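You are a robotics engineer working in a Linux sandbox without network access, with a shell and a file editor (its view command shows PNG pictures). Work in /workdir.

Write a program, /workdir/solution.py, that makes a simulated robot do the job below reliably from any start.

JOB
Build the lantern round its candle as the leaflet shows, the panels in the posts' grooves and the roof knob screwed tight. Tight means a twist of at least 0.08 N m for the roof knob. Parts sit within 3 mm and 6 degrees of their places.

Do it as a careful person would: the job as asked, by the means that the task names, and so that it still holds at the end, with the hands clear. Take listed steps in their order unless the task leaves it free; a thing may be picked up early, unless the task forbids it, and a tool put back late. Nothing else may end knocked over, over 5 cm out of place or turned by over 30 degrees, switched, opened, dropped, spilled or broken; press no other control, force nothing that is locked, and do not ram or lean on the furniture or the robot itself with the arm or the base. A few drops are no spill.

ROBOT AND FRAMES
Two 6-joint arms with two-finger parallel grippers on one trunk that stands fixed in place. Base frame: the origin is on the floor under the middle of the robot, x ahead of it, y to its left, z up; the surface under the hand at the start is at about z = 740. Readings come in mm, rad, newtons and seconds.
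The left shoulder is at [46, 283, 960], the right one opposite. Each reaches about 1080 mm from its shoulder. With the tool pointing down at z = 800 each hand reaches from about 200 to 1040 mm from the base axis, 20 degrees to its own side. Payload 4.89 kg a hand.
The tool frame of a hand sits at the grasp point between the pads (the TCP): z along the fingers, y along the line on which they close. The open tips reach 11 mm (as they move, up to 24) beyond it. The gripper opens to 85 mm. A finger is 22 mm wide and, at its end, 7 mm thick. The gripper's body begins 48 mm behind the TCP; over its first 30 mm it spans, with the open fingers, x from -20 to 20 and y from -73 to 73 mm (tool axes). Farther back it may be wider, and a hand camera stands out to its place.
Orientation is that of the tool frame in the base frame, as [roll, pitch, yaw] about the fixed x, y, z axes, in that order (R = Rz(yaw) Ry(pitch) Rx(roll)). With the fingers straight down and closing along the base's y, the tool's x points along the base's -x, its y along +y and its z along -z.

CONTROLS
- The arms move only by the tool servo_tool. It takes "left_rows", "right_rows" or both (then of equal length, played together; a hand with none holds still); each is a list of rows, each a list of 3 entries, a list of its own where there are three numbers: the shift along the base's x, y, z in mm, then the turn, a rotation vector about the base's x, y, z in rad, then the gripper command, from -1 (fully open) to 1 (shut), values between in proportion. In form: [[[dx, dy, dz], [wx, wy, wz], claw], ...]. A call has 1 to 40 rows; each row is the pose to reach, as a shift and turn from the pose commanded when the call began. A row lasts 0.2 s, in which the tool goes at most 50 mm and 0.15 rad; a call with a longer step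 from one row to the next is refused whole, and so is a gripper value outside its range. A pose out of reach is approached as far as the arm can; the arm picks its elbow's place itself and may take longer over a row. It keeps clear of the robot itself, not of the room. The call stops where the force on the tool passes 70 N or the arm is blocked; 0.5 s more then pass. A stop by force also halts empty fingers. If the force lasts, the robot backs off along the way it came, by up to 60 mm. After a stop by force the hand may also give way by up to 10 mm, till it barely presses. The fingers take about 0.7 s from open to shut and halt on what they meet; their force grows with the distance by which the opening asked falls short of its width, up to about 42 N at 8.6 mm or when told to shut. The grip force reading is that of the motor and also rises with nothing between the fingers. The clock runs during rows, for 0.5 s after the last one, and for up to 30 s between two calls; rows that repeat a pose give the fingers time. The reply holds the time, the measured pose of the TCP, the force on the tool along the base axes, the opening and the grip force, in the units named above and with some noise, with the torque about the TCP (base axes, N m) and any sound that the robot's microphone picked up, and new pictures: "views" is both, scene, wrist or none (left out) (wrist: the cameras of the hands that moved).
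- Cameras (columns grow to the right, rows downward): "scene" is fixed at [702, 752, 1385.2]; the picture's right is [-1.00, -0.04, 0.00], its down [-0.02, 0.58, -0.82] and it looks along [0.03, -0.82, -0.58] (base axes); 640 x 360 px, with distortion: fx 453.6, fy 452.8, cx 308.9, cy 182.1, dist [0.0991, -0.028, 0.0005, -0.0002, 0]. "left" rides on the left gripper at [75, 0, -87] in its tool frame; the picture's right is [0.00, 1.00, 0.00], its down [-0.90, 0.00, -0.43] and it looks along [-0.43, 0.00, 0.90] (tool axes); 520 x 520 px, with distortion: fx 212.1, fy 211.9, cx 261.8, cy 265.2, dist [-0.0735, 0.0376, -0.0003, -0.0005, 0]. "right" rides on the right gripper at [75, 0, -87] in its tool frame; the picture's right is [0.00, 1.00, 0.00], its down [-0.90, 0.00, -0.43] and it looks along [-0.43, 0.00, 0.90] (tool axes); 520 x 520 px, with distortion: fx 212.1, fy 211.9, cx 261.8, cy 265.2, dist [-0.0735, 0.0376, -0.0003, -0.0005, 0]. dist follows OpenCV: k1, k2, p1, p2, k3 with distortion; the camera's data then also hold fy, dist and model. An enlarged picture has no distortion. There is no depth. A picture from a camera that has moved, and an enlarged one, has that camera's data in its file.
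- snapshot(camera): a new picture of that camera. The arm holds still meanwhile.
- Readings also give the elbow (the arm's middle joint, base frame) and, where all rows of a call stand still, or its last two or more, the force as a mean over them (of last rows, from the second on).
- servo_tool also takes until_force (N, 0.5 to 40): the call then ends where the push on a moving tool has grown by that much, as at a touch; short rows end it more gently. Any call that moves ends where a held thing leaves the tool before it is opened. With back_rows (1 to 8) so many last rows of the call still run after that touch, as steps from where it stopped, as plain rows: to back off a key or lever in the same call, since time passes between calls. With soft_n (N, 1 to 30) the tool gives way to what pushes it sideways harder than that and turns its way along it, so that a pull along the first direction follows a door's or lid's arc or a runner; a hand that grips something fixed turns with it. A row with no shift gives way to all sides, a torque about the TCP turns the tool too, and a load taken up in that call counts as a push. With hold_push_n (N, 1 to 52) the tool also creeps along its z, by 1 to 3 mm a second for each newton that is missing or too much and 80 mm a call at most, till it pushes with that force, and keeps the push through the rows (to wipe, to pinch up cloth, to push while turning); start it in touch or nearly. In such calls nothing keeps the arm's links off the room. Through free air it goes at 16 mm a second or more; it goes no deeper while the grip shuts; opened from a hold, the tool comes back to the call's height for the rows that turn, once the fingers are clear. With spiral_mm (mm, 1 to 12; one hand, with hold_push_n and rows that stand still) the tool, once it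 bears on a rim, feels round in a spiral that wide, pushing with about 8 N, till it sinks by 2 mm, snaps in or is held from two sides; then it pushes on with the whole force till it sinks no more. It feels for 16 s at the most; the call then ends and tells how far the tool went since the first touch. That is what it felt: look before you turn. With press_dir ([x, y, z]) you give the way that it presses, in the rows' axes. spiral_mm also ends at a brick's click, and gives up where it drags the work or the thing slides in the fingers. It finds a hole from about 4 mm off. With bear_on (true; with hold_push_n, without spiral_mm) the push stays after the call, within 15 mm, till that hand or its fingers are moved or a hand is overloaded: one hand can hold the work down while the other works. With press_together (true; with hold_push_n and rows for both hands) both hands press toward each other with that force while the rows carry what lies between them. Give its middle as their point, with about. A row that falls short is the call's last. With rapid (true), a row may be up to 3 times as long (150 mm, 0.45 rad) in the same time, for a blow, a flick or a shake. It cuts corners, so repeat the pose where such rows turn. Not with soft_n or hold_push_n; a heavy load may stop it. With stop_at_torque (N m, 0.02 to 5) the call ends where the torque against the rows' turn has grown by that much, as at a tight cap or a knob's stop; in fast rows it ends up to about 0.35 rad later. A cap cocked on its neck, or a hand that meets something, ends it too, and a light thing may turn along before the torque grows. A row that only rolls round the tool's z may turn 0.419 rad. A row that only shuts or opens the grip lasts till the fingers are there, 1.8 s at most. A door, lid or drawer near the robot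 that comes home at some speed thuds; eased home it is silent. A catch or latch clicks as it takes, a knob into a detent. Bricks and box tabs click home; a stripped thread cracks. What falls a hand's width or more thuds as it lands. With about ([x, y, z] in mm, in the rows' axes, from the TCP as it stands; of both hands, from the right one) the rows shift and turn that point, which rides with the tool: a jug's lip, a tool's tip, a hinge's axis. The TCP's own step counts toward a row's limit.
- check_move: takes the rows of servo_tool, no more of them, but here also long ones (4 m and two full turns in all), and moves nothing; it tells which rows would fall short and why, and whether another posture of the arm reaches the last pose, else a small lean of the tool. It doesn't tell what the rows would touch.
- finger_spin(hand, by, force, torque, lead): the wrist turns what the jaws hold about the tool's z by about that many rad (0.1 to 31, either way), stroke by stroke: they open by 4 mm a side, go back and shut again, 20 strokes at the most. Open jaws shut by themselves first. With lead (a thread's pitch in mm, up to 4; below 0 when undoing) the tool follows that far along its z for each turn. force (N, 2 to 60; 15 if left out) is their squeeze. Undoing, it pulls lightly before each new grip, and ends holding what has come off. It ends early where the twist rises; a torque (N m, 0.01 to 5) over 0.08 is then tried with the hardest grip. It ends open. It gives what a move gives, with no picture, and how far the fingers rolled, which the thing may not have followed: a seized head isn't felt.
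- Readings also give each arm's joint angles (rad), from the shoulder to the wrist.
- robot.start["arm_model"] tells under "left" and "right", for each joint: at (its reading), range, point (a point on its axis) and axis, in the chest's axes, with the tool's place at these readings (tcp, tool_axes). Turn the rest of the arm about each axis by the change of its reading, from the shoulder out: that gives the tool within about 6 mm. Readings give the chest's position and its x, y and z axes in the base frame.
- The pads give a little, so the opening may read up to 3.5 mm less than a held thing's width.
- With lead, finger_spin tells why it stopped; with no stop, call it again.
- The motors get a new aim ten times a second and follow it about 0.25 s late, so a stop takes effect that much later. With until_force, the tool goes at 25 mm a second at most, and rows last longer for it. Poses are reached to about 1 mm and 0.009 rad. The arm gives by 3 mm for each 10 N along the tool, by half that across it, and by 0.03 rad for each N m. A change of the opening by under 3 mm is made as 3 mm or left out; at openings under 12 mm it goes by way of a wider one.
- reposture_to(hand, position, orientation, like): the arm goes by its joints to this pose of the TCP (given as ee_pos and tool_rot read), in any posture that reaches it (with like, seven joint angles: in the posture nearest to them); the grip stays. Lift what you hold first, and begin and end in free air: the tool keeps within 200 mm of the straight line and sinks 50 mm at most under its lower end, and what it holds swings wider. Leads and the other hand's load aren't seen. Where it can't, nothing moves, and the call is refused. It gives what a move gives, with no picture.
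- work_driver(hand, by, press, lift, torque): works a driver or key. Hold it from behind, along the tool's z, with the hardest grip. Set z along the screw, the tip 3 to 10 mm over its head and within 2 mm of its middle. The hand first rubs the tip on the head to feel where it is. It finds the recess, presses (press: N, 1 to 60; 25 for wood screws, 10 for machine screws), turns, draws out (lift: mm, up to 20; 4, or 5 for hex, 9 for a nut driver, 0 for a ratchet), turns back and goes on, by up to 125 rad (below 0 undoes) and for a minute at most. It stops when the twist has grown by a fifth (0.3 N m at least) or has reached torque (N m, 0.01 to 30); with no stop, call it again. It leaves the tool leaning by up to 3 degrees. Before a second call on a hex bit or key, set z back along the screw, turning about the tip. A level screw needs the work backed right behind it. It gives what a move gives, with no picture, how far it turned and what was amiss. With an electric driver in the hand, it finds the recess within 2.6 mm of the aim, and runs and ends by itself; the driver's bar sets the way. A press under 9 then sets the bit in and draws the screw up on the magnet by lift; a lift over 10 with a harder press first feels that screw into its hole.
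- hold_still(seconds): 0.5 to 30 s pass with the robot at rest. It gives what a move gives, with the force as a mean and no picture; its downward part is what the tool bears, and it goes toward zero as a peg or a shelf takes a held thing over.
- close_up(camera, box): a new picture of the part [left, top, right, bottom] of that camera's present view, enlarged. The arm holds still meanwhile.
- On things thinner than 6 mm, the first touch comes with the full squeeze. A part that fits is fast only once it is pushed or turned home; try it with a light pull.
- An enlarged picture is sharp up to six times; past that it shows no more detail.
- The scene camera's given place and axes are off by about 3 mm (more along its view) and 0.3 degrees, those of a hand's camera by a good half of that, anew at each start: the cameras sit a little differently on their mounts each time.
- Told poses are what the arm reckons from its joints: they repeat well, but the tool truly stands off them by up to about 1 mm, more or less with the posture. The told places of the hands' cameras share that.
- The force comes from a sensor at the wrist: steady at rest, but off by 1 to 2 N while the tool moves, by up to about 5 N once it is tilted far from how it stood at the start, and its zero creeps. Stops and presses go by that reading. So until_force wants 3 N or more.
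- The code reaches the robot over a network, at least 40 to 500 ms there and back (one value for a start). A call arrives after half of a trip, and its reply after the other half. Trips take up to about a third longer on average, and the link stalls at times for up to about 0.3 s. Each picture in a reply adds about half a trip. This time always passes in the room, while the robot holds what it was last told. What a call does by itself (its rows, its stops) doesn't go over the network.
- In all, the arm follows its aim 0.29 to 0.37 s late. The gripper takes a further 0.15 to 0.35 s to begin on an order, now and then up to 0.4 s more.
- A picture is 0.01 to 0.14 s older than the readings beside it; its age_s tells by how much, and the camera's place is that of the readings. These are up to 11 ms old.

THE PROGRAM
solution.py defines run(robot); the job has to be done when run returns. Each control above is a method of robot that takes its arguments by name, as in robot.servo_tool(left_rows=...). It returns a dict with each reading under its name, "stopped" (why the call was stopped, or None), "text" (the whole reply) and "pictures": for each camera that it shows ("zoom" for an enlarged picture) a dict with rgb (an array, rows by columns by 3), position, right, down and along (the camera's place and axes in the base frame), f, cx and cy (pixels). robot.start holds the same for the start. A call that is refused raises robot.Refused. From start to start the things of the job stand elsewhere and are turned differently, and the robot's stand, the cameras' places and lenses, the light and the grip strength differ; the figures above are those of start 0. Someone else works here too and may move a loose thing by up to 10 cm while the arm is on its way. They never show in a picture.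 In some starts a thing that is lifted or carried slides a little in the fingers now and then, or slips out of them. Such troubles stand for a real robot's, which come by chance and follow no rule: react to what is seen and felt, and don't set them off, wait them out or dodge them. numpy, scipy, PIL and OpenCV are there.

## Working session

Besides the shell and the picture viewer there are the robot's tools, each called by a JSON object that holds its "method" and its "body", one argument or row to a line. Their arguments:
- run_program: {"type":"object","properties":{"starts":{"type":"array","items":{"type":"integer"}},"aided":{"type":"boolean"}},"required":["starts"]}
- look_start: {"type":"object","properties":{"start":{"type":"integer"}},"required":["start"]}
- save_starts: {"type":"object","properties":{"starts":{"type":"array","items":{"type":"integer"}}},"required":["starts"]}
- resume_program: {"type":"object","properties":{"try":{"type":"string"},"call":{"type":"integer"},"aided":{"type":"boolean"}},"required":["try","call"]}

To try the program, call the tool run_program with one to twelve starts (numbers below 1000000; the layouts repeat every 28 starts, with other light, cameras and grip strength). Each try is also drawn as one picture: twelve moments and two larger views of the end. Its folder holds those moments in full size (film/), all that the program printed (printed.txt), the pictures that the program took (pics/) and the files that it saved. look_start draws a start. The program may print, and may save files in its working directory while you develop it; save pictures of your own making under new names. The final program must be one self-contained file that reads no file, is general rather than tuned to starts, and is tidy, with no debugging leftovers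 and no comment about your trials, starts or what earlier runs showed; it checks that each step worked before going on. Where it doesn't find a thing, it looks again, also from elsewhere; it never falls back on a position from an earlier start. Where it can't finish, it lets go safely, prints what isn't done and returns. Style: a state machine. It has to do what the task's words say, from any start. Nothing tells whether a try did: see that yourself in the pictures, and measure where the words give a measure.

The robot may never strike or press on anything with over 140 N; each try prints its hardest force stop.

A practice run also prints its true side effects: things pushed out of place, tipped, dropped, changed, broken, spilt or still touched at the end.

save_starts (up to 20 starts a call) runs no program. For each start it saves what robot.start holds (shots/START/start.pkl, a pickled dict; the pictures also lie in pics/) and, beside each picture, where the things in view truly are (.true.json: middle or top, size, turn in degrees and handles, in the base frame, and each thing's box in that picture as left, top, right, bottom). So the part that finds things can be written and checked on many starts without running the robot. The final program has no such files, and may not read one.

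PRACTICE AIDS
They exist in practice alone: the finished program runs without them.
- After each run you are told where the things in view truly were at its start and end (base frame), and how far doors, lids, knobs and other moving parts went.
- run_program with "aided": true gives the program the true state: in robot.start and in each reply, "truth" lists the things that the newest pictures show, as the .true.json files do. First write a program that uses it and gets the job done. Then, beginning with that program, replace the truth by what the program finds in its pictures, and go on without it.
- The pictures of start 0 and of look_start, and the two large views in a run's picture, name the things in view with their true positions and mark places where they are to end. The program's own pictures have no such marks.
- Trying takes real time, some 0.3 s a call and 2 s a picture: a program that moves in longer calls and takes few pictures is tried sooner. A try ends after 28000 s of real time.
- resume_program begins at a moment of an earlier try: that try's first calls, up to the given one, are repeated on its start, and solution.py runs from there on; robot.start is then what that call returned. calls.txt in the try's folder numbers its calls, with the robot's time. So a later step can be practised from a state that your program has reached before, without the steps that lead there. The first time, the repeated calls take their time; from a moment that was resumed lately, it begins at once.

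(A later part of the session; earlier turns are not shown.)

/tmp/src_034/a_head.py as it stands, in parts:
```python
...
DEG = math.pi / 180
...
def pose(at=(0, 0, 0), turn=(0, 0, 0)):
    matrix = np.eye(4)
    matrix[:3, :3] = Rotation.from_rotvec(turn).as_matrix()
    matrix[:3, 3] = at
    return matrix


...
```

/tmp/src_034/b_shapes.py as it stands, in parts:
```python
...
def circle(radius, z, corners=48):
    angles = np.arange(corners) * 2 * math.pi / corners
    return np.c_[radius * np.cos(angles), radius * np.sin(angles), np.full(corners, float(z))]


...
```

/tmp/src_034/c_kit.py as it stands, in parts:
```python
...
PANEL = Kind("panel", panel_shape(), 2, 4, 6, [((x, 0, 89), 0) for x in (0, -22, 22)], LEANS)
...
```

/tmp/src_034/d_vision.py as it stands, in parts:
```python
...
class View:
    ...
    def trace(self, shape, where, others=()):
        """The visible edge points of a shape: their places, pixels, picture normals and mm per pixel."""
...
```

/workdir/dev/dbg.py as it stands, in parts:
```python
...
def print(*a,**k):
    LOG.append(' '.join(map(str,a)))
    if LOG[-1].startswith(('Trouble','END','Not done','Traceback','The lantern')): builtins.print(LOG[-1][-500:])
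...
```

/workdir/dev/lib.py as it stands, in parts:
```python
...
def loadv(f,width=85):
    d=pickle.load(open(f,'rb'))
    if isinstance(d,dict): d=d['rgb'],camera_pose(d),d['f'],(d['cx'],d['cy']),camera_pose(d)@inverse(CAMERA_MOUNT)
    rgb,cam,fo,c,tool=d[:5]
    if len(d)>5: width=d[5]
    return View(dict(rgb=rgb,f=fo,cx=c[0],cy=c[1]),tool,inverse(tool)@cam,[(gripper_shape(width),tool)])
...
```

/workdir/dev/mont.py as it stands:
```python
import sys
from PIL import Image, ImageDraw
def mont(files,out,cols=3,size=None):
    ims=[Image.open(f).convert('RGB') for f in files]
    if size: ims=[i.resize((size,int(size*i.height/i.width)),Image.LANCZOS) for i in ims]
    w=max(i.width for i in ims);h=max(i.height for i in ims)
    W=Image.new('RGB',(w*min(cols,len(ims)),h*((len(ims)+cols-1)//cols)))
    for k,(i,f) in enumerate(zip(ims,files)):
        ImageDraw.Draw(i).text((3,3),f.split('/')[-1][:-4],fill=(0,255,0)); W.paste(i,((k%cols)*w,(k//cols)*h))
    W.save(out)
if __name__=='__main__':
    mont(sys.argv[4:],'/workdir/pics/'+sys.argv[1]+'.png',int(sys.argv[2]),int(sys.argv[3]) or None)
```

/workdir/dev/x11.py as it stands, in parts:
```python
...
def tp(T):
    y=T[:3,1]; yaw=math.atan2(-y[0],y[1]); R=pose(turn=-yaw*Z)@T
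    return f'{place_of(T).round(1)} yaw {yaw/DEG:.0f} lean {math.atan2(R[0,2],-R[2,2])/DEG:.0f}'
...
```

{"method": "run_program", "body": {
  "starts": [121,122,123,124,125,126,127,128,129,130,131,132]
}}

```text
start 121: the program ran to its end; ended at 1183 s after 521 calls; force stops 0; side effects: none; picture: runs/034_start121/film.png
truly, at the start (base frame, mm): candle dish middle [880.0, -215.0, 757.0], turned -90.0 degrees; pillar candle middle [798.0, -479.0, 787.0], turned 115.0 degrees; corner post middle [852.0, 163.0, 823.0], turned -90.0 degrees; crossed panel middle [770.0, 300.0, 810.0], turned -90.0 degrees; corner post middle [852.0, 97.0, 823.0], turned -180.0 degrees; crossed panel middle [820.0, 300.0, 810.0], turned -90.0 degrees; corner post middle [918.0, 163.0, 823.0], turned 0.0 degrees; crossed panel middle [870.0, 300.0, 810.0], turned -90.0 degrees; corner post middle [918.0, 97.0, 823.0], turned -90.0 degrees; crossed panel middle [920.0, 300.0, 810.0], turned -90.0 degrees; top frame middle [718.0, 127.0, 758.0], turned -90.0 degrees; lantern roof middle [725.0, -255.0, 792.0], turned -90.0 degrees; cupola dome middle [880.0, -427.0, 756.0], turned -94.0 degrees; roof knob middle [739.0, -362.0, 762.0], turned -25.0 degrees; lantern base middle [775.0, -65.0, 764.0], turned -90.0 degrees; lantern work board middle [785.0, -65.0, 754.0], turned -90.0 degrees
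truly, at the end (base frame, mm): candle dish middle [775.0, -65.0, 781.0], turned -90.0 degrees; pillar candle middle [775.0, -66.0, 816.0], turned 116.0 degrees; corner post middle [833.0, -7.0, 831.0], turned -180.0 degrees; crossed panel middle [717.0, -66.0, 836.0], turned 90.0 degrees; corner post middle [833.0, -123.0, 831.0], turned 90.0 degrees; crossed panel middle [775.0, -123.0, 836.0], turned -180.0 degrees; corner post middle [717.0, -123.0, 831.0], turned 0.0 degrees; crossed panel middle [775.0, -7.0, 836.0], turned -180.0 degrees; corner post middle [717.0, -7.0, 831.0], turned -90.0 degrees; crossed panel middle [833.0, -65.0, 836.0], turned 90.0 degrees; top frame middle [774.0, -65.0, 904.0], turned -90.0 degrees; lantern roof middle [774.0, -65.0, 948.0], turned -89.0 degrees; cupola dome middle [774.0, -65.0, 974.0], turned -73.0 degrees; roof knob middle [774.0, -65.0, 994.0], turned -58.0 degrees
The lantern is built and its knob is tight.
END 521 calls 170 pics t1183 r2322 built 15

start 122: the program ran to its end; ended at 1160 s after 522 calls; force stops 0; side effects: none; picture: runs/034_start122/film.png
truly, at the start (base frame, mm): candle dish middle [968.0, -237.0, 755.0], turned 145.0 degrees; pillar candle middle [880.0, -205.0, 787.0], turned -90.0 degrees; corner post middle [852.0, 263.0, 823.0], turned -90.0 degrees; crossed panel middle [770.0, 400.0, 810.0], turned -90.0 degrees; corner post middle [852.0, 197.0, 823.0], turned -180.0 degrees; crossed panel middle [820.0, 400.0, 810.0], turned -90.0 degrees; corner post middle [918.0, 263.0, 823.0], turned 0.0 degrees; crossed panel middle [870.0, 400.0, 810.0], turned -90.0 degrees; corner post middle [918.0, 197.0, 823.0], turned -90.0 degrees; crossed panel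 middle [920.0, 400.0, 810.0], turned -90.0 degrees; top frame middle [718.0, 227.0, 758.0], turned -90.0 degrees; lantern roof middle [725.0, -155.0, 792.0], turned -90.0 degrees; cupola dome middle [746.0, -388.0, 756.0], turned 162.0 degrees; roof knob middle [823.0, -336.0, 762.0], turned 63.0 degrees; lantern work board middle [785.0, 35.0, 754.0], turned -90.0 degrees; lantern base middle [775.0, 35.0, 764.0], turned -90.0 degrees
truly, at the end (base frame, mm): candle dish middle [776.0, 35.0, 781.0], turned 127.0 degrees; pillar candle middle [776.0, 35.0, 816.0], turned -90.0 degrees; corner post middle [834.0, -23.0, 831.0], turned 90.0 degrees; crossed panel middle [717.0, 35.0, 836.0], turned 90.0 degrees; corner post middle [834.0, 93.0, 831.0], turned -180.0 degrees; crossed panel middle [776.0, -23.0, 836.0], turned -180.0 degrees; corner post middle [717.0, -23.0, 831.0], turned 0.0 degrees; crossed panel middle [776.0, 93.0, 836.0], turned -180.0 degrees; corner post middle [717.0, 93.0, 831.0], turned -90.0 degrees; crossed panel middle [834.0, 35.0, 836.0], turned 90.0 degrees; top frame middle [776.0, 35.0, 904.0], turned -90.0 degrees; lantern roof middle [775.0, 35.0, 948.0], turned -89.0 degrees; cupola dome middle [775.0, 35.0, 974.0], turned -178.0 degrees; roof knob middle [775.0, 35.0, 994.0], turned 28.0 degrees
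The lantern is built and its knob is tight.
END 522 calls 169 pics t1160 r2368 built 15

start 123: the program ran to its end; ended at 1227 s after 517 calls; force stops 0; side effects: none; picture: runs/034_start123/film.png
truly, at the start (base frame, mm): candle dish middle [858.0, -184.0, 757.0], turned 116.0 degrees; pillar candle middle [708.0, -278.0, 787.0], turned 16.0 degrees; corner post middle [852.0, 263.0, 823.0], turned -90.0 degrees; crossed panel middle [770.0, 400.0, 810.0], turned -90.0 degrees; corner post middle [852.0, 197.0, 823.0], turned -180.0 degrees; crossed panel middle [820.0, 400.0, 810.0], turned -90.0 degrees; corner post middle [918.0, 263.0, 823.0], turned 0.0 degrees; crossed panel middle [870.0, 400.0, 810.0], turned -90.0 degrees; corner post middle [918.0, 197.0, 823.0], turned -90.0 degrees; crossed panel middle [920.0, 400.0, 810.0], turned -90.0 degrees; top frame middle [718.0, 227.0, 758.0], turned -90.0 degrees; lantern roof middle [725.0, -155.0, 792.0], turned -90.0 degrees; cupola dome middle [823.0, -405.0, 756.0], turned -106.0 degrees; roof knob middle [851.0, -318.0, 762.0], turned 11.0 degrees
truly, at the end (base frame, mm): candle dish middle [775.0, 35.0, 781.0], turned 110.0 degrees; pillar candle middle [775.0, 36.0, 816.0], turned 16.0 degrees; corner post middle [717.0, 93.0, 831.0], turned -90.0 degrees; crossed panel middle [717.0, 35.0, 836.0], turned 90.0 degrees; corner post middle [833.0, -23.0, 831.0], turned 90.0 degrees; crossed panel middle [775.0, -23.0, 836.0], turned 180.0 degrees; corner post middle [717.0, -23.0, 831.0], turned 0.0 degrees; crossed panel middle [775.0, 93.0, 836.0], turned -180.0 degrees; corner post middle [833.0, 93.0, 831.0], turned 180.0 degrees; crossed panel middle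 [833.0, 35.0, 836.0], turned 90.0 degrees; top frame middle [775.0, 35.0, 904.0], turned -90.0 degrees; lantern roof middle [775.0, 35.0, 948.0], turned -90.0 degrees; cupola dome middle [775.0, 34.0, 974.0], turned -86.0 degrees; roof knob middle [775.0, 35.0, 994.0], turned -27.0 degrees
The lantern is built and its knob is tight.
END 517 calls 165 pics t1227 r2319 built 15

start 124: the program ran to its end; ended at 2760 s after 1562 calls; force stops 0; side effects: none; picture: runs/034_start124/film.png
truly, at the start (base frame, mm): candle dish middle [865.0, -251.0, 757.0], turned -3.0 degrees; pillar candle middle [849.0, -330.0, 787.0], turned 88.0 degrees; corner post middle [852.0, 163.0, 823.0], turned -90.0 degrees; crossed panel middle [770.0, 300.0, 810.0], turned -90.0 degrees; corner post middle [852.0, 97.0, 823.0], turned -180.0 degrees; crossed panel middle [820.0, 300.0, 810.0], turned -90.0 degrees; corner post middle [918.0, 163.0, 823.0], turned 0.0 degrees; crossed panel middle [870.0, 300.0, 810.0], turned -90.0 degrees; corner post middle [918.0, 97.0, 823.0], turned -90.0 degrees; crossed panel middle [920.0, 300.0, 810.0], turned -90.0 degrees; top frame middle [718.0, 127.0, 758.0], turned -90.0 degrees; lantern roof middle [725.0, -255.0, 792.0], turned -90.0 degrees; cupola dome middle [943.0, -403.0, 756.0], turned -10.0 degrees; roof knob middle [770.0, -394.0, 762.0], turned 29.0 degrees; lantern base middle [775.0, -65.0, 764.0], turned -90.0 degrees; lantern work board middle [785.0, -65.0, 754.0], turned -90.0 degrees
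truly, at the end (base frame, mm): candle dish middle [774.0, -65.0, 781.0], turned 76.0 degrees; pillar candle middle [775.0, -65.0, 817.0], turned 88.0 degrees; corner post middle [717.0, -123.0, 831.0], turned 0.0 degrees; crossed panel middle [833.0, -65.0, 836.0], turned 90.0 degrees; corner post middle [717.0, -7.0, 831.0], turned -90.0 degrees; crossed panel middle [775.0, -7.0, 836.0], turned -180.0 degrees; corner post middle [833.0, -123.0, 831.0], turned 90.0 degrees; crossed panel middle [775.0, -123.0, 836.0], turned 180.0 degrees; corner post middle [833.0, -7.0, 831.0], turned -179.0 degrees; crossed panel middle [920.0, 297.0, 818.0], turned -90.0 degrees; top frame middle [718.0, 127.0, 758.0], turned -90.0 degrees; lantern roof middle [725.0, -255.0, 792.0], turned -90.0 degrees; cupola dome middle [943.0, -403.0, 756.0], turned -10.0 degrees; roof knob middle [770.0, -394.0, 762.0], turned 28.0 degrees
Trouble: the panel is not to be found
Trouble: the panel is not to be found
Trouble: the panel is not to be found
Trouble: the panel is not to be found
Trouble: the panel is not to be found
Trouble: the panel is not to be found
Trouble: the panel is not to be found
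Trouble: the panel is not to be found
Trouble: the panel is not to be found
Trouble: the panel is not to be found
Trouble: the panel is not to be found
Trouble: the panel is not to be found
Not done: panel not in its place; top frame not in its place; roof not in its place; dome not in its place; knob not in its place; roof knob not tight
END 1562 calls 950 pics t2760 r4404 built 10

start 125: the program ran to its end; ended at 1362 s after 535 calls; force stops 0; side effects: none; picture: runs/034_start125/film.png
truly, at the start (base frame, mm): candle dish middle [622.0, -37.0, 757.0], turned 85.0 degrees; pillar candle middle [745.0, -352.0, 787.0], turned 176.0 degrees; corner post middle [852.0, 263.0, 823.0], turned -90.0 degrees; crossed panel middle [770.0, 400.0, 810.0], turned -90.0 degrees; corner post middle [852.0, 197.0, 823.0], turned -180.0 degrees; crossed panel middle [820.0, 400.0, 810.0], turned -90.0 degrees; corner post middle [918.0, 263.0, 823.0], turned 0.0 degrees; crossed panel middle [870.0, 400.0, 810.0], turned -90.0 degrees; corner post middle [918.0, 197.0, 823.0], turned -90.0 degrees; crossed panel middle [920.0, 400.0, 810.0], turned -90.0 degrees; top frame middle [718.0, 227.0, 758.0], turned -90.0 degrees; lantern roof middle [725.0, -155.0, 792.0], turned -90.0 degrees; cupola dome middle [876.0, -223.0, 756.0], turned 36.0 degrees; roof knob middle [940.0, -298.0, 762.0], turned -44.0 degrees; lantern base middle [775.0, 35.0, 764.0], turned -90.0 degrees
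truly, at the end (base frame, mm): candle dish middle [775.0, 35.0, 781.0], turned 85.0 degrees; pillar candle middle [776.0, 36.0, 816.0], turned 176.0 degrees; corner post middle [717.0, 93.0, 831.0], turned -90.0 degrees; crossed panel middle [775.0, 93.0, 836.0], turned -180.0 degrees; corner post middle [833.0, -23.0, 831.0], turned 90.0 degrees; crossed panel middle [717.0, 35.0, 836.0], turned 90.0 degrees; corner post middle [717.0, -23.0, 831.0], turned 0.0 degrees; crossed panel middle [775.0, -23.0, 836.0], turned -180.0 degrees; corner post middle [833.0, 93.0, 831.0], turned 179.0 degrees; crossed panel middle [833.0, 35.0, 836.0], turned 90.0 degrees; top frame middle [775.0, 35.0, 904.0], turned -90.0 degrees; lantern roof middle [775.0, 35.0, 948.0], turned -89.0 degrees; cupola dome middle [775.0, 35.0, 974.0], turned 18.0 degrees; roof knob middle [775.0, 35.0, 994.0], turned -78.0 degrees
Trouble: the roof has left the fingers
The lantern is built and its knob is tight.
END 535 calls 175 pics t1362 r2517 built 15

start 126: the program ran to its end; ended at 1192 s after 514 calls; force stops 0; side effects: none; picture: runs/034_start126/film.png
truly, at the start (base frame, mm): candle dish middle [954.0, -268.0, 757.0], turned 82.0 degrees; pillar candle middle [851.0, -368.0, 787.0], turned -43.0 degrees; corner post middle [852.0, 263.0, 823.0], turned -90.0 degrees; crossed panel middle [770.0, 400.0, 810.0], turned -90.0 degrees; corner post middle [852.0, 197.0, 823.0], turned -180.0 degrees; crossed panel middle [820.0, 400.0, 810.0], turned -90.0 degrees; corner post middle [918.0, 263.0, 823.0], turned 0.0 degrees; crossed panel middle [870.0, 400.0, 810.0], turned -90.0 degrees; corner post middle [918.0, 197.0, 823.0], turned -90.0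 degrees; crossed panel middle [920.0, 400.0, 810.0], turned -90.0 degrees; top frame middle [718.0, 227.0, 758.0], turned -90.0 degrees; lantern roof middle [725.0, -155.0, 792.0], turned -90.0 degrees; cupola dome middle [736.0, -350.0, 756.0], turned 4.0 degrees; roof knob middle [733.0, -269.0, 762.0], turned 114.0 degrees; lantern base middle [775.0, 35.0, 764.0], turned -90.0 degrees; lantern work board middle [785.0, 35.0, 754.0], turned -90.0 degrees
truly, at the end (base frame, mm): candle dish middle [775.0, 35.0, 781.0], turned 81.0 degrees; pillar candle middle [776.0, 35.0, 816.0], turned -44.0 degrees; corner post middle [717.0, 93.0, 831.0], turned -89.0 degrees; crossed panel middle [717.0, 35.0, 836.0], turned 90.0 degrees; corner post middle [833.0, -23.0, 831.0], turned 90.0 degrees; crossed panel middle [775.0, -23.0, 836.0], turned -180.0 degrees; corner post middle [717.0, -23.0, 831.0], turned 0.0 degrees; crossed panel middle [775.0, 93.0, 836.0], turned -180.0 degrees; crossed panel middle [833.0, 35.0, 836.0], turned 90.0 degrees; top frame middle [775.0, 35.0, 904.0], turned -90.0 degrees; lantern roof middle [775.0, 35.0, 948.0], turned -89.0 degrees; cupola dome middle [774.0, 35.0, 974.0], turned 44.0 degrees; roof knob middle [775.0, 35.0, 994.0], turned -3.0 degrees
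The lantern is built and its knob is tight.
END 514 calls 165 pics t1192 r2311 built 15

start 127: the program ran to its end; ended at 1227 s after 532 calls; force stops 0; side effects: none; picture: runs/034_start127/film.png
truly, at the start (base frame, mm): candle dish middle [676.0, -26.0, 757.0], turned -162.0 degrees; pillar candle middle [900.0, -273.0, 787.0], turned -76.0 degrees; corner post middle [902.0, 213.0, 823.0], turned -90.0 degrees; crossed panel middle [820.0, 350.0, 810.0], turned -90.0 degrees; corner post middle [902.0, 147.0, 823.0], turned -180.0 degrees; crossed panel middle [870.0, 350.0, 810.0], turned -90.0 degrees; corner post middle [968.0, 213.0, 823.0], turned 0.0 degrees; crossed panel middle [920.0, 350.0, 810.0], turned -90.0 degrees; corner post middle [968.0, 147.0, 823.0], turned -90.0 degrees; crossed panel middle [970.0, 350.0, 810.0], turned -90.0 degrees; top frame middle [768.0, 177.0, 758.0], turned -90.0 degrees; lantern roof middle [775.0, -205.0, 792.0], turned -90.0 degrees; cupola dome middle [959.0, -371.0, 756.0], turned 34.0 degrees; roof knob middle [878.0, -396.0, 762.0], turned -114.0 degrees; lantern base middle [825.0, -15.0, 764.0], turned -90.0 degrees
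truly, at the end (base frame, mm): candle dish middle [825.0, -14.0, 781.0], turned -162.0 degrees; pillar candle middle [825.0, -14.0, 816.0], turned -77.0 degrees; corner post middle [767.0, 43.0, 831.0], turned -90.0 degrees; crossed panel middle [883.0, -14.0, 836.0], turned -90.0 degrees; corner post middle [883.0, -73.0, 831.0], turned 90.0 degrees; crossed panel middle [825.0, -73.0, 836.0], turned -180.0 degrees; corner post middle [767.0, -73.0, 831.0], turned 0.0 degrees; crossed panel middle [825.0, 43.0, 836.0], turned -180.0 degrees; corner post middle [883.0, 43.0, 831.0], turned 180.0 degrees; crossed panel middle [767.0, -15.0, 836.0], turned -90.0 degrees; top frame middle [825.0, -15.0, 904.0], turned -90.0 degrees; lantern roof middle [825.0, -15.0, 948.0], turned -89.0 degrees; cupola dome middle [824.0, -14.0, 974.0], turned 37.0 degrees; roof knob middle [825.0, -15.0, 994.0], turned -169.0 degrees
Trouble: the dome has left the fingers
The lantern is built and its knob is tight.
END 532 calls 176 pics t1227 r2353 built 15

start 128: the program ran to its end; ended at 1168 s after 513 calls; force stops 0; side effects: none; picture: runs/034_start128/film.png
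truly, at the start (base frame, mm): candle dish middle [880.0, -215.0, 757.0], turned -90.0 degrees; pillar candle middle [880.0, -305.0, 787.0], turned -90.0 degrees; corner post middle [852.0, 163.0, 823.0], turned -90.0 degrees; crossed panel middle [770.0, 300.0, 810.0], turned -90.0 degrees; corner post middle [852.0, 97.0, 823.0], turned -180.0 degrees; crossed panel middle [820.0, 300.0, 810.0], turned -90.0 degrees; corner post middle [918.0, 163.0, 823.0], turned 0.0 degrees; crossed panel middle [870.0, 300.0, 810.0], turned -90.0 degrees; corner post middle [918.0, 97.0, 823.0], turned -90.0 degrees; crossed panel middle [920.0, 300.0, 810.0], turned -90.0 degrees; top frame middle [718.0, 127.0, 758.0], turned -90.0 degrees; lantern roof middle [725.0, -255.0, 792.0], turned -90.0 degrees; cupola dome middle [871.0, -423.0, 756.0], turned 147.0 degrees; roof knob middle [744.0, -457.0, 762.0], turned -113.0 degrees; lantern base middle [775.0, -65.0, 764.0], turned -90.0 degrees
truly, at the end (base frame, mm): candle dish middle [775.0, -64.0, 781.0], turned -10.0 degrees; pillar candle middle [775.0, -65.0, 816.0], turned -84.0 degrees; corner post middle [832.0, -6.0, 831.0], turned -179.0 degrees; crossed panel middle [717.0, -65.0, 836.0], turned 91.0 degrees; corner post middle [834.0, -122.0, 831.0], turned 91.0 degrees; crossed panel middle [774.0, -7.0, 836.0], turned -179.0 degrees; corner post middle [717.0, -124.0, 831.0], turned 1.0 degrees; crossed panel middle [776.0, -123.0, 836.0], turned -179.0 degrees; corner post middle [716.0, -8.0, 831.0], turned -89.0 degrees; crossed panel middle [833.0, -64.0, 836.0], turned -89.0 degrees; top frame middle [775.0, -65.0, 904.0], turned -90.0 degrees; lantern roof middle [775.0, -65.0, 948.0], turned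 -89.0 degrees; cupola dome middle [775.0, -65.0, 974.0], turned 169.0 degrees; roof knob middle [775.0, -65.0, 994.0], turned -150.0 degrees
The lantern is built and its knob is tight.
END 513 calls 169 pics t1168 r2281 built 15

start 129: the program ran to its end; ended at 1123 s after 510 calls; force stops 0; side effects: none; picture: runs/034_start129/film.png
truly, at the start (base frame, mm): candle dish middle [916.0, -184.0, 757.0], turned -175.0 degrees; pillar candle middle [926.0, -264.0, 787.0], turned -6.0 degrees; corner post middle [852.0, 263.0, 823.0], turned -90.0 degrees; crossed panel middle [770.0, 400.0, 810.0], turned -90.0 degrees; corner post middle [852.0, 197.0, 823.0], turned -180.0 degrees; crossed panel middle [820.0, 400.0, 810.0], turned -90.0 degrees; corner post middle [918.0, 263.0, 823.0], turned 0.0 degrees; crossed panel middle [870.0, 400.0, 810.0], turned -90.0 degrees; corner post middle [918.0, 197.0, 823.0], turned -90.0 degrees; crossed panel middle [920.0, 400.0, 810.0], turned -90.0 degrees; top frame middle [718.0, 227.0, 758.0], turned -90.0 degrees; lantern roof middle [725.0, -155.0, 792.0], turned -90.0 degrees; cupola dome middle [889.0, -375.0, 756.0], turned -62.0 degrees; roof knob middle [739.0, -292.0, 762.0], turned 85.0 degrees; lantern base middle [775.0, 35.0, 764.0], turned -90.0 degrees; lantern work board middle [785.0, 35.0, 754.0], turned -90.0 degrees
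truly, at the end (base frame, mm): candle dish middle [775.0, 36.0, 781.0], turned -99.0 degrees; pillar candle middle [775.0, 36.0, 816.0], turned -6.0 degrees; corner post middle [717.0, 93.0, 831.0], turned -90.0 degrees; crossed panel middle [717.0, 35.0, 836.0], turned 90.0 degrees; corner post middle [833.0, -23.0, 831.0], turned 90.0 degrees; crossed panel middle [775.0, 93.0, 836.0], turned 180.0 degrees; corner post middle [717.0, -23.0, 831.0], turned 0.0 degrees; crossed panel middle [775.0, -23.0, 836.0], turned -180.0 degrees; corner post middle [833.0, 93.0, 831.0], turned 180.0 degrees; crossed panel middle [833.0, 34.0, 836.0], turned 90.0 degrees; top frame middle [775.0, 35.0, 904.0], turned -90.0 degrees; lantern roof middle [775.0, 35.0, 948.0], turned -89.0 degrees; cupola dome middle [775.0, 34.0, 974.0], turned -40.0 degrees; roof knob middle [775.0, 35.0, 994.0], turned 43.0 degrees
The lantern is built and its knob is tight.
END 510 calls 167 pics t1122 r2259 built 15

start 130: the program ran to its end; ended at 1191 s after 522 calls; force stops 0; side effects: none; picture: runs/034_start130/film.png
truly, at the start (base frame, mm): candle dish middle [880.0, -215.0, 757.0], turned -90.0 degrees; pillar candle middle [874.0, -419.0, 787.0], turned -158.0 degrees; corner post middle [852.0, 163.0, 823.0], turned -90.0 degrees; crossed panel middle [770.0, 300.0, 810.0], turned -90.0 degrees; corner post middle [852.0, 97.0, 823.0], turned -180.0 degrees; crossed panel middle [820.0, 300.0, 810.0], turned -90.0 degrees; corner post middle [918.0, 163.0, 823.0], turned 0.0 degrees; crossed panel middle [870.0, 300.0, 810.0], turned -90.0 degrees; corner post middle [918.0, 97.0, 823.0], turned -90.0 degrees; crossed panel middle [920.0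, 300.0, 810.0], turned -90.0 degrees; top frame middle [718.0, 127.0, 758.0], turned -90.0 degrees; lantern roof middle [725.0, -255.0, 792.0], turned -90.0 degrees; cupola dome middle [738.0, -450.0, 756.0], turned -105.0 degrees; roof knob middle [861.0, -498.0, 762.0], turned 57.0 degrees; lantern base middle [775.0, -65.0, 764.0], turned -90.0 degrees; lantern work board middle [785.0, -65.0, 754.0], turned -90.0 degrees
truly, at the end (base frame, mm): candle dish middle [775.0, -64.0, 781.0], turned -90.0 degrees; pillar candle middle [775.0, -65.0, 816.0], turned -159.0 degrees; corner post middle [833.0, -7.0, 831.0], turned -180.0 degrees; crossed panel middle [833.0, -64.0, 836.0], turned 90.0 degrees; corner post middle [717.0, -123.0, 831.0], turned 0.0 degrees; crossed panel middle [717.0, -64.0, 836.0], turned 90.0 degrees; corner post middle [833.0, -123.0, 831.0], turned 90.0 degrees; crossed panel middle [775.0, -123.0, 836.0], turned -180.0 degrees; corner post middle [717.0, -7.0, 831.0], turned -90.0 degrees; crossed panel middle [775.0, -7.0, 836.0], turned -180.0 degrees; top frame middle [775.0, -65.0, 904.0], turned -90.0 degrees; lantern roof middle [775.0, -65.0, 948.0], turned -89.0 degrees; cupola dome middle [775.0, -65.0, 974.0], turned -65.0 degrees; roof knob middle [775.0, -65.0, 994.0], turned 20.0 degrees
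The lantern is built and its knob is tight.
END 522 calls 166 pics t1191 r2334 built 15

start 131: the program ran to its end; ended at 1204 s after 543 calls; force stops 0; side effects: none; picture: runs/034_start131/film.png
truly, at the start (base frame, mm): candle dish middle [974.0, -298.0, 754.0], turned 11.0 degrees; pillar candle middle [903.0, -228.0, 787.0], turned 92.0 degrees; corner post middle [852.0, 263.0, 823.0], turned -90.0 degrees; crossed panel middle [770.0, 400.0, 810.0], turned -90.0 degrees; corner post middle [852.0, 197.0, 823.0], turned 180.0 degrees; crossed panel middle [820.0, 400.0, 810.0], turned -90.0 degrees; corner post middle [918.0, 263.0, 823.0], turned 0.0 degrees; crossed panel middle [870.0, 400.0, 810.0], turned -90.0 degrees; corner post middle [918.0, 197.0, 823.0], turned -90.0 degrees; crossed panel middle [920.0, 400.0, 810.0], turned -90.0 degrees; top frame middle [718.0, 227.0, 758.0], turned -90.0 degrees; lantern roof middle [725.0, -155.0, 792.0], turned -90.0 degrees; cupola dome middle [870.0, -360.0, 756.0], turned -20.0 degrees; roof knob middle [785.0, -400.0, 762.0], turned 139.0 degrees; lantern base middle [775.0, 35.0, 764.0], turned -90.0 degrees; lantern work board middle [785.0, 35.0, 754.0], turned -90.0 degrees
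truly, at the end (base frame, mm): candle dish middle [776.0, 35.0, 781.0], turned 11.0 degrees; pillar candle middle [776.0, 35.0, 816.0], turned 92.0 degrees; corner post middle [717.0, 93.0, 831.0], turned -90.0 degrees; crossed panel middle [717.0, 34.0, 836.0], turned 90.0 degrees; corner post middle [833.0, -23.0, 831.0], turned 90.0 degrees; crossed panel middle [775.0, -23.0, 836.0], turned -180.0 degrees; corner post middle [717.0, -23.0, 831.0], turned 0.0 degrees; crossed panel middle [775.0, 93.0, 836.0], turned -180.0 degrees; corner post middle [833.0, 93.0, 831.0], turned -180.0 degrees; crossed panel middle [833.0, 35.0, 836.0], turned 90.0 degrees; top frame middle [775.0, 35.0, 904.0], turned -90.0 degrees; lantern roof middle [775.0, 35.0, 948.0], turned -90.0 degrees; cupola dome middle [774.0, 35.0, 974.0], turned 0.0 degrees; roof knob middle [775.0, 35.0, 994.0], turned 103.0 degrees
The lantern is built and its knob is tight.
END 543 calls 173 pics t1204 r2409 built 15

start 132: the program ran to its end; ended at 1414 s after 509 calls; force stops 0; side effects: none; picture: runs/034_start132/film.png
truly, at the start (base frame, mm): candle dish middle [851.0, -283.0, 757.0], turned 170.0 degrees; pillar candle middle [815.0, -404.0, 787.0], turned -44.0 degrees; corner post middle [852.0, 163.0, 823.0], turned -90.0 degrees; crossed panel middle [770.0, 300.0, 810.0], turned -90.0 degrees; corner post middle [852.0, 97.0, 823.0], turned -180.0 degrees; crossed panel middle [820.0, 300.0, 810.0], turned -90.0 degrees; corner post middle [918.0, 163.0, 823.0], turned 0.0 degrees; crossed panel middle [870.0, 300.0, 810.0], turned -90.0 degrees; corner post middle [918.0, 97.0, 823.0], turned -90.0 degrees; crossed panel middle [920.0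, 300.0, 810.0], turned -90.0 degrees; top frame middle [718.0, 127.0, 758.0], turned -90.0 degrees; lantern roof middle [725.0, -255.0, 792.0], turned -90.0 degrees; cupola dome middle [913.0, -415.0, 756.0], turned 100.0 degrees; roof knob middle [840.0, -469.0, 762.0], turned -165.0 degrees; lantern base middle [775.0, -65.0, 764.0], turned -90.0 degrees; lantern work board middle [785.0, -65.0, 754.0], turned -90.0 degrees
truly, at the end (base frame, mm): candle dish middle [775.0, -64.0, 781.0], turned 168.0 degrees; pillar candle middle [776.0, -64.0, 816.0], turned -44.0 degrees; corner post middle [717.0, -123.0, 831.0], turned 0.0 degrees; crossed panel middle [717.0, -65.0, 836.0], turned 90.0 degrees; corner post middle [717.0, -7.0, 831.0], turned -90.0 degrees; crossed panel middle [775.0, -7.0, 836.0], turned -180.0 degrees; corner post middle [833.0, -123.0, 831.0], turned 90.0 degrees; crossed panel middle [775.0, -123.0, 836.0], turned -180.0 degrees; corner post middle [833.0, -7.0, 831.0], turned -180.0 degrees; crossed panel middle [833.0, -64.0, 836.0], turned -90.0 degrees; top frame middle [775.0, -65.0, 904.0], turned -90.0 degrees; lantern roof middle [775.0, -65.0, 948.0], turned -90.0 degrees; cupola dome middle [775.0, -66.0, 974.0], turned 119.0 degrees; roof knob middle [775.0, -65.0, 994.0], turned 158.0 degrees
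The lantern is built and its knob is tight.
END 509 calls 163 pics t1414 r2503 built 15
```

```bash
cd /workdir; python3 dev/st4.py '034*' | cut -c1-400; grep -n "^\[\|=====\|Trouble" runs/034_start124/log.txt | grep -A28 "panel" | tail -n +38 | head -40 | cut -c1-160
```

```text
34_start121 |can <p041:c2 0.60>0.94 r1> |pos <p052:c2 0.84>0.91 r0> |pos P17 |pos <b084:c2 0.74>0.80 r0> |pan <p092:c2 0.69>0.79 r0> <e096:c2 0.79>0.86 r1> |pan <e119:c2 0.78>0.93 r1> <e120:c2 0.80>0.89 r0> |pan <e132:c2 0.82>0.88 r0>
34_start122 |can <p042:c2 0.89>0.95 r1> |pos <p050:c2 0.61>0.86 r0> snd-1.2 |pos P17 |pos <p069:c0 0.55>0.55 r1> <b070:c2 0.73>0.91 r0> |pan <e090:c2 0.85>0.93 r1> |pan <e104:c2 0.85>0.91 r0> L2.9 <l106:c2 0.69>0.80 r0> L3.2 L3.3 L3.3 <l109:c1 0.63>0.78 r4> |top <p139:c2 0.85>0.94 r0>
34_start123 |can <p042:c2 0.77>0.90 r1> |pos <p077:c2 0.61>0.96 r0> <e080:c1 0.86>0.92 r1> P17 |pan <e091:c2 0.82>0.91 r0> <e093:c2 0.84>0.90 r1> |pan <e102:c2 0.85>0.97 r1> <e105:c2 0.79>0.87 r0> |roo <p143:c2 0.70>0.78 r0>
34_start124 |can <p041:c2 0.78>0.92 r1> |pos <p049:c2 0.76>0.84 r0> |pos <b059:c2 0.79>0.95 r0> |pos <b068:c2 0.82>0.90 r0> |pan <p085:c3 0.56>0.83 r4> SET_DOWN |pan <b185:c2 0.63>0.91 r0> <e189:c2 0.78>0.90 r0> |pan <e248:c2 0.75>0.94 r0> RECOVER RECOVER RECOVER RECOVER RECOVER RECOVER RECOVER RECOVER RECOVER RECOVER RECOVER RECOVER
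34_start125 |can <p044:c2 0.65>0.89 r1> |pos <b053:c2 0.81>0.87 r0> |pos <b062:c2 0.84>0.97 r0> |pos <b071:c2 0.80>0.99 r0> snd2.1 |pan <b114:c2 0.73>0.99 r0> |pan <b126:c2 0.80>0.96 r0> <e129:c1 0.90>0.98 r0> |top <p137:c2 0.93>1.00 r0> |roo RECOVER
34_start126 |dis <p034:c2 0.89>0.95 r0> |can <p042:c2 0.80>0.91 r1> |pos P16 |pan <e091:c2 0.83>0.94 r1> |pan <e102:c2 0.89>0.97 r0> <e105:c2 0.80>0.90 r0> |pan <e114:c2 0.83>0.95 r0> |pan <e126:c2 0.85>0.96 r1>
34_start127 |dis <p035:c2 0.84>0.95 r0> |can <p043:c2 0.87>0.99 r1> |pos <p061:c2 0.80>0.87 r1> |pan <b113:c2 0.91>0.98 r0> <e115:c2 0.85>0.95 r1> <e116:c2 0.84>0.93 r0> |top <p136:c2 0.86>0.96 r0> |dom RECOVER |kno <b171:c2 0.77>0.87 r0> snd1.1
34_start128 |can <p041:c2 0.71>0.92 r1> |pos <p053:c2 0.89>0.95 r0> |pos <p081:c2 0.73>0.79 r0> <s083:c2 0.86>0.94 r0> |pan <p090:c2 0.78>0.86 r0> |pan <e107:c2 0.88>0.94 r0> <e108:c2 0.84>0.96 r0> |pan <e119:c2 0.80>0.89 r0> |pan <b128:c2 0.53>0.93 r0> <e131:c2 0.81>0.89 r0> <e133:c1 0.74>0.81 r0> |roo <p147:c0 0.67>0.67 r0> |dom <e157:c2 0.90>0.96 r1>
34_start129 |can <p044:c2 0.76>0.93 r1> |pos <b062:c2 0.87>0.94 r0> |pos <b071:c2 0.90>0.98 r0> |pos <b080:c2 0.76>0.94 r0> |pan L3.8 <l095:c2 0.51>0.74 r1> |pan <b114:c2 0.79>0.89 r2> snd1.5 |pan <e129:c2 0.77>0.83 r0> <e130:c2 0.76>0.86 r0> <e131:c1 0.79>0.89 r0> |kno <s163:c2 0.92>0.98 r0>
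34_start130 |can <p041:c2 0.67>0.91 r1> |pos <b050:c2 0.84>0.91 r0> P17 P17 P17 |pos <b080:c2 0.76>0.92 r0> |pan <s090:c2 0.85>0.93 r0> <e091:c2 0.75>0.84 r0> <e092:c2 0.78>0.90 r0> <e093:c2 0.79>0.90 r0> |pan <e104:c2 0.89>0.95 r0> |pan <b125:c2 0.81>0.96 r0> |top <p136:c2 0.92>0.99 r0> |roo <b145:c2 0.31>0.82 r1> |kno <b161:c2 0.75>0.82 r0>
34_start131 |can <b044:c1 0.83>0.92 r1> |pos <s062:c2 0.83>0.91 r1> P18 <e064:c1 0.85>0.92 r1> P18 P18 P18 P17 P17 P18 P17 |pan <e110:c2 0.85>0.95 r0> |pan <e123:c2 0.88>0.95 r0> <e125:c2 0.79>0.91 r0> |pan <e135:c1 0.82>0.90 r0> <e137:c2 0.76>0.90 r1>
34_start132 |dis <p033:c2 0.90>0.97 r0> |can <p041:c2 0.85>0.91 r1> |pos <p049:c2 0.82>0.90 r0> |pan <e102:c2 0.78>0.91 r0> |pan <e125:c2 0.83>0.89 r0> <e126:c2 0.81>0.87 r0> |top <p133:c2 0.89>0.96 r0>
890:[538 t1039 r1863] sound
901:[543 t1050 r1881] enter
945:[557 t1076 r1939] lower
949:[561 t1091 r1972] release
952:[564 t1095 r1980] survey
1050:[634 t1212 r2181] choose
1051:[634 t1212 r2181] choose
1052:Trouble: the panel is not to be found
1053:[634 t1212 r2181] recover
1054:[634 t1212 r2181] survey
1162:[712 t1342 r2399] choose
1163:Trouble: the panel is not to be found
1164:[712 t1342 r2399] recover
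1165:[712 t1342 r2399] survey
1272:[789 t1468 r2591] choose
1273:Trouble: the panel is not to be found
1274:[789 t1468 r2591] recover
1275:[789 t1468 r2591] survey
1384:[868 t1595 r2764] choose
1385:Trouble: the panel is not to be found
1386:[868 t1595 r2764] recover
1387:[868 t1595 r2764] survey
1496:[947 t1726 r2958] choose
1497:Trouble: the panel is not to be found
1498:[947 t1726 r2958] recover
1499:[947 t1726 r2958] survey
1603:[1021 t1859 r3163] choose
1604:Trouble: the panel is not to be found
1605:[1021 t1859 r3163] recover
1606:[1021 t1859 r3163] survey
1712:[1097 t1993 r3353] choose
1713:Trouble: the panel is not to be found
1714:[1097 t1993 r3353] recover
1715:[1097 t1993 r3353] survey
1823:[1175 t2129 r3532] choose
1824:Trouble: the panel is not to be found
1825:[1175 t2129 r3532] recover
1826:[1175 t2129 r3532] survey
1931:[1250 t2253 r3698] choose
1932:Trouble: the panel is not to be found
```

```bash
cd /workdir; n=$(grep -n "===== panel" runs/034_start124/log.txt | head -1 | cut -d: -f1); sed -n "$n,$((n+48))p" runs/034_start124/log.txt | cut -c1-160; python3 dev/mont.py m1 3 420 runs/034_start124/v0{83,84,85,86,87,88}.jpg
```

```text
==================== panel left [919.2 305.1 868.5] yaw -90 lean 30 -> [832.5 -59.7 894.5] yaw -90 lean 30
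[224 t438 r833] view_seat
    v081 lantern 0.81 n3 d[-0.72 -0.37  0.  ] r[0. 0. 0.] at [773.86 -66.46 749.  ] y0.0 t[0. 0.]
    v081 lantern 0.86 n4 d[-0.63  0.45  1.11] r[0.  0.  0.1] at [773.95 -65.68 750.11] y0.1 t[0. 0.]
    v081 post 0.94 n3 d[ 0.33 -0.35  0.  ] r[0.  0.  0.4] at [ 831.78 -124.9   761.  ] y90.4 t[0. 0.]
    v081 post 0.99 n3 d[-0.17 -0.38  0.  ] r[ 0.   0.  -0.2] at [831.93  -8.29 761.  ] y179.7 t[0. 0.]
[227 t445 r846] sight
    v082 panel 0.92 n3 d[-0.07 -0.31  0.  ] r[0.  0.  0.3] at [919.12 298.67 753.  ] y90.1 t[-0.  0.]
[230 t451 r854] pick
    v084 panel 0.92 n3 d[ 0.09 -0.77  0.  ] r[0.  0.  0.1] at [919.21 297.91 753.  ] y90.2 t[-0.  0.]
    v085 panel 0.56 n3 d[-0.21  0.04 -0.  ] r[0.5 0.  0. ] at [919.3  298.42 780.85] y90.1 t[ 0.1 -0.4]
    v085 panel 0.67 n3 d[-0.28  0.84 -0.  ] r[-2.9 -0.   0. ] at [919.25 292.89 781.01] y90.1 t[0. 3.]
    v085 panel 0.73 n4 d[-0.24 -0.23 -9.88] r[ 0.2  0.  -0. ] at [919.27 297.53 760.58] y90.1 t[ 0.1 -0.1]
    v085 panel 0.83 n4 d[ -0.27   2.2  -12.31] r[-3.9 -0.   0. ] at [919.26 292.38 758.42] y90.1 t[0. 4.]
[238 t465 r873] set_down
      feel 9.8 STOP rel [362.54 -87.23 -21.26] y0.2 t[2.5 0.3] F[ 0.1 -0.6  0.9] T[-0.06  0.06  0.07]
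[239 t467 r877] release
[241 t471 r883] survey
    v087 stocked 0.75 n3 d[0.49 0.04 0.  ] r[0.  0.  0.1] at [844.48 298.69 749.  ] y0.1 t[0. 0.]
    v088 panel 0.89 n3 d[0.05 0.19 0.  ] r[ 0.  0. -0.] at [769.53 298.7  753.  ] y90.1 t[0. 0.]
    v089 panel 0.78 n3 d[ 0.06 -0.19  0.  ] r[ 0.   0.  -0.1] at [819.54 298.44 753.  ] y90.1 t[0. 0.]
    v090 panel 0.82 n3 d[0.12 0.03 0.  ] r[0. 0. 0.] at [869.6  298.77 753.  ] y90.2 t[0. 0.]
    v091 panel 0.43 n3 d[3.5  5.72 0.  ] r[0.  0.  5.2] at [922.97 304.58 753.  ] y95.3 t[0. 0.]
    v092 panel 0.39 n3 d[5.96 4.13 0.  ] r[0.  0.  5.2] at [925.55 299.95 749.  ] y95.4 t[0. 0.]
    v086 panel 0.40 n3 d[-2.14  0.6   0.  ] r[ 0.  0. -2.] at [843.09 213.39 749.  ] y-0.1 t[0. 0.]
    v086 panel 0.25 n3 d[1.46 0.55 0.  ] r[ 0.   0.  -1.9] at [862.69 213.34 749.  ] y0.0 t[0. 0.]
    v086 panel 0.27 n3 d[-3.18 -0.37  0.  ] r[0.  0.  1.6] at [734.05 228.43 749.  ] y-0.3 t[0. 0.]
    v086 panel 0.28 n3 d[-0.64 -5.85  0.  ] r[ 0.   0.  -1.8] at [720.6  222.95 749.  ] y0.1 t[0. 0.]
    v086 panel 0.29 n3 d[-2.54 -5.88  0.  ] r[0.  0.  1.9] at [706.7  222.92 749.  ] y0.0 t[0. 0.]
    v094 panel 0.43 n3 d[3.23 5.74 0.  ] r[0.  0.  5.2] at [922.71 304.59 753.  ] y95.3 t[0. 0.]
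    v095 panel 0.39 n3 d[5.82 2.72 0.  ] r[0.  0.  5.2] at [925.41 298.53 749.  ] y95.3 t[0. 0.]
    v093 panel 0.35 n3 d[-0.48  0.79  0.  ] r[ 0.   0.  -2.1] at [843.55 212.79 749.  ] y-0.2 t[0. 0.]
    v093 panel 0.24 n3 d[-2.96 -5.79  0.  ] r[0.  0.  2.3] at [735.07 222.21 749.  ] y0.4 t[0. 0.]
    v093 panel 0.26 n3 d[0.69 0.79 0.  ] r[ 0.   0.  -1.6] at [862.73 212.79 749.  ] y0.3 t[0. 0.]
    v093 panel 0.26 n3 d[-2.48 -5.86  0.  ] r[ 0.   0.  -1.6] at [719.56 222.13 749.  ] y0.3 t[0. 0.]
    v093 panel 0.22 n3 d[-2.44 -5.79  0.  ] r[0. 0. 2.] at [705.59 222.21 749.  ] y0.1 t[0. 0.]
    v097 panel 0.48 n3 d[1.   4.88 0.  ] r[0.  0.  1.6] at [920.48 303.73 753.  ] y91.7 t[0. 0.]
    v098 panel 0.45 n3 d[1.66 6.27 0.  ] r[0.  0.  1.5] at [921.26 302.09 749.  ] y91.6 t[0. 0.]
    v096 panel 0.32 n3 d[1.48 5.26 0.  ] r[0.  0.  3.1] at [772.03 238.42 749.  ] y1.2 t[0. 0.]
    v096 panel 0.29 n3 d[0.89 0.8  0.  ] r[ 0.   0.  -1.8] at [881.44 219.96 749.  ] y0.1 t[0. 0.]
    v096 panel 0.27 n3 d[-3.56  0.46  0.  ] r[ 0.   0.  -2.2] at [750.98 233.63 749.  ] y-0.2 t[0. 0.]
    v096 panel 0.26 n3 d[0.92 0.81 0.  ] r[0.  0.  1.9] at [897.47 219.97 749.  ] y0.0 t[0. 0.]
    v096 panel 0.33 n3 d[0.23 4.74 0.  ] r[0.  0.  0.8] at [786.78 237.91 749.  ] y-1.1 t[0. 0.]
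    v100 panel 0.41 n3 d[4.73 5.56 0.  ] r[0.  0.  7.2] at [924.21 304.42 753.  ] y97.3 t[0. 0.]
    v101 panel 0.25 n3 d[ 2.94 -1.41  0.  ] r[ 0.   0.  -0.2] at [922.54 294.4  749.  ] y89.9 t[0. 0.]
    v099 panel 0.38 n3 d[-0.08  2.41  0.  ] r[0.  0.  1.7] at [929.64  23.8  749.  ] y-88.3 t[0. 0.]
    v099 panel 0.31 n3 d[-0.46  1.58  0.  ] r[0. 0. 2.] at [931.26 -55.04 749.  ] y-88.0 t[0. 0.]
    v099 panel 0.29 n3 d[0.02 0.62 0.  ] r[ 0.   0.  -1.3] at [803.74 128.   749.  ] y84.9 t[0. 0.]
    v099 panel 0.36 n3 d[1.4 4.4 0. ] r[0.  0.  5.2] at [819.12 223.79 749.  ] y10.9 t[0. 0.]
```

View /workdir/pics/m1.png

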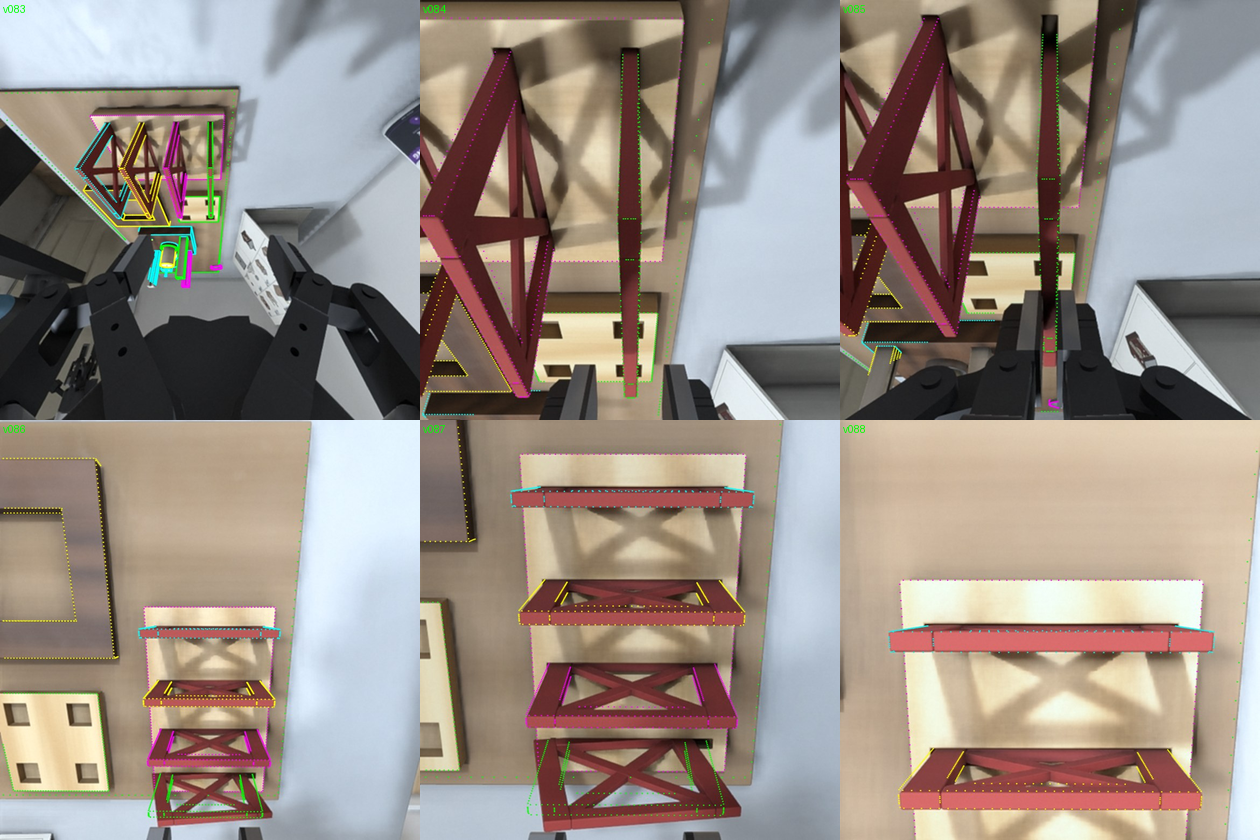

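```bash
cd /workdir/dev; python3 - <<'E'
from x11 import *
R='/workdir/runs/034_start124/'
ims=[]
for n in 84,85:
    v=loadv(R+f'v{n:03d}.pkl'); im=(255*(v.rgb/255)**.7).astype('u1'); print(im.shape,tp(v.tool))
    ims.append(cv2.resize(im[:, 170:350],None,fx=2.2,fy=2.2,interpolation=cv2.INTER_CUBIC))
v=loadv(R+'v085.pkl'); W=pose((919.26,292.38,758.42),-4*DEG*X)@pose(turn=90.1*DEG*Z)
im=ims[1].copy()
for u,w in v.trace(PANEL.shape,W)[1]: cv2.circle(im,(int((u-170)*2.2),int(w*2.2)),1,(0,255,0),-1)
ims.append(im)
cv2.imwrite('/workdir/pics/m1.png',np.hstack(ims)[...,::-1])
E
sed -n 228,243p ../runs/034_start124/calls.txt
```

```text
(520, 520, 3) [919.3 304.2 906.1] yaw -90 lean 30
(520, 520, 3) [919.6 303.8 896.9] yaw -90 lean 30
228 451.2 s servo_tool
229 451.4 s close_up
230 452.1 s close_up
231 454.5 s servo_tool
232 456.1 s servo_tool
233 456.3 s close_up
234 457.9 s servo_tool
235 460.9 s servo_tool
236 462.7 s servo_tool
237 464.9 s servo_tool
238 465.1 s close_up
239 467.4 s servo_tool
240 469.0 s servo_tool
241 471.0 s servo_tool
242 474.6 s servo_tool
243 474.8 s close_up
```

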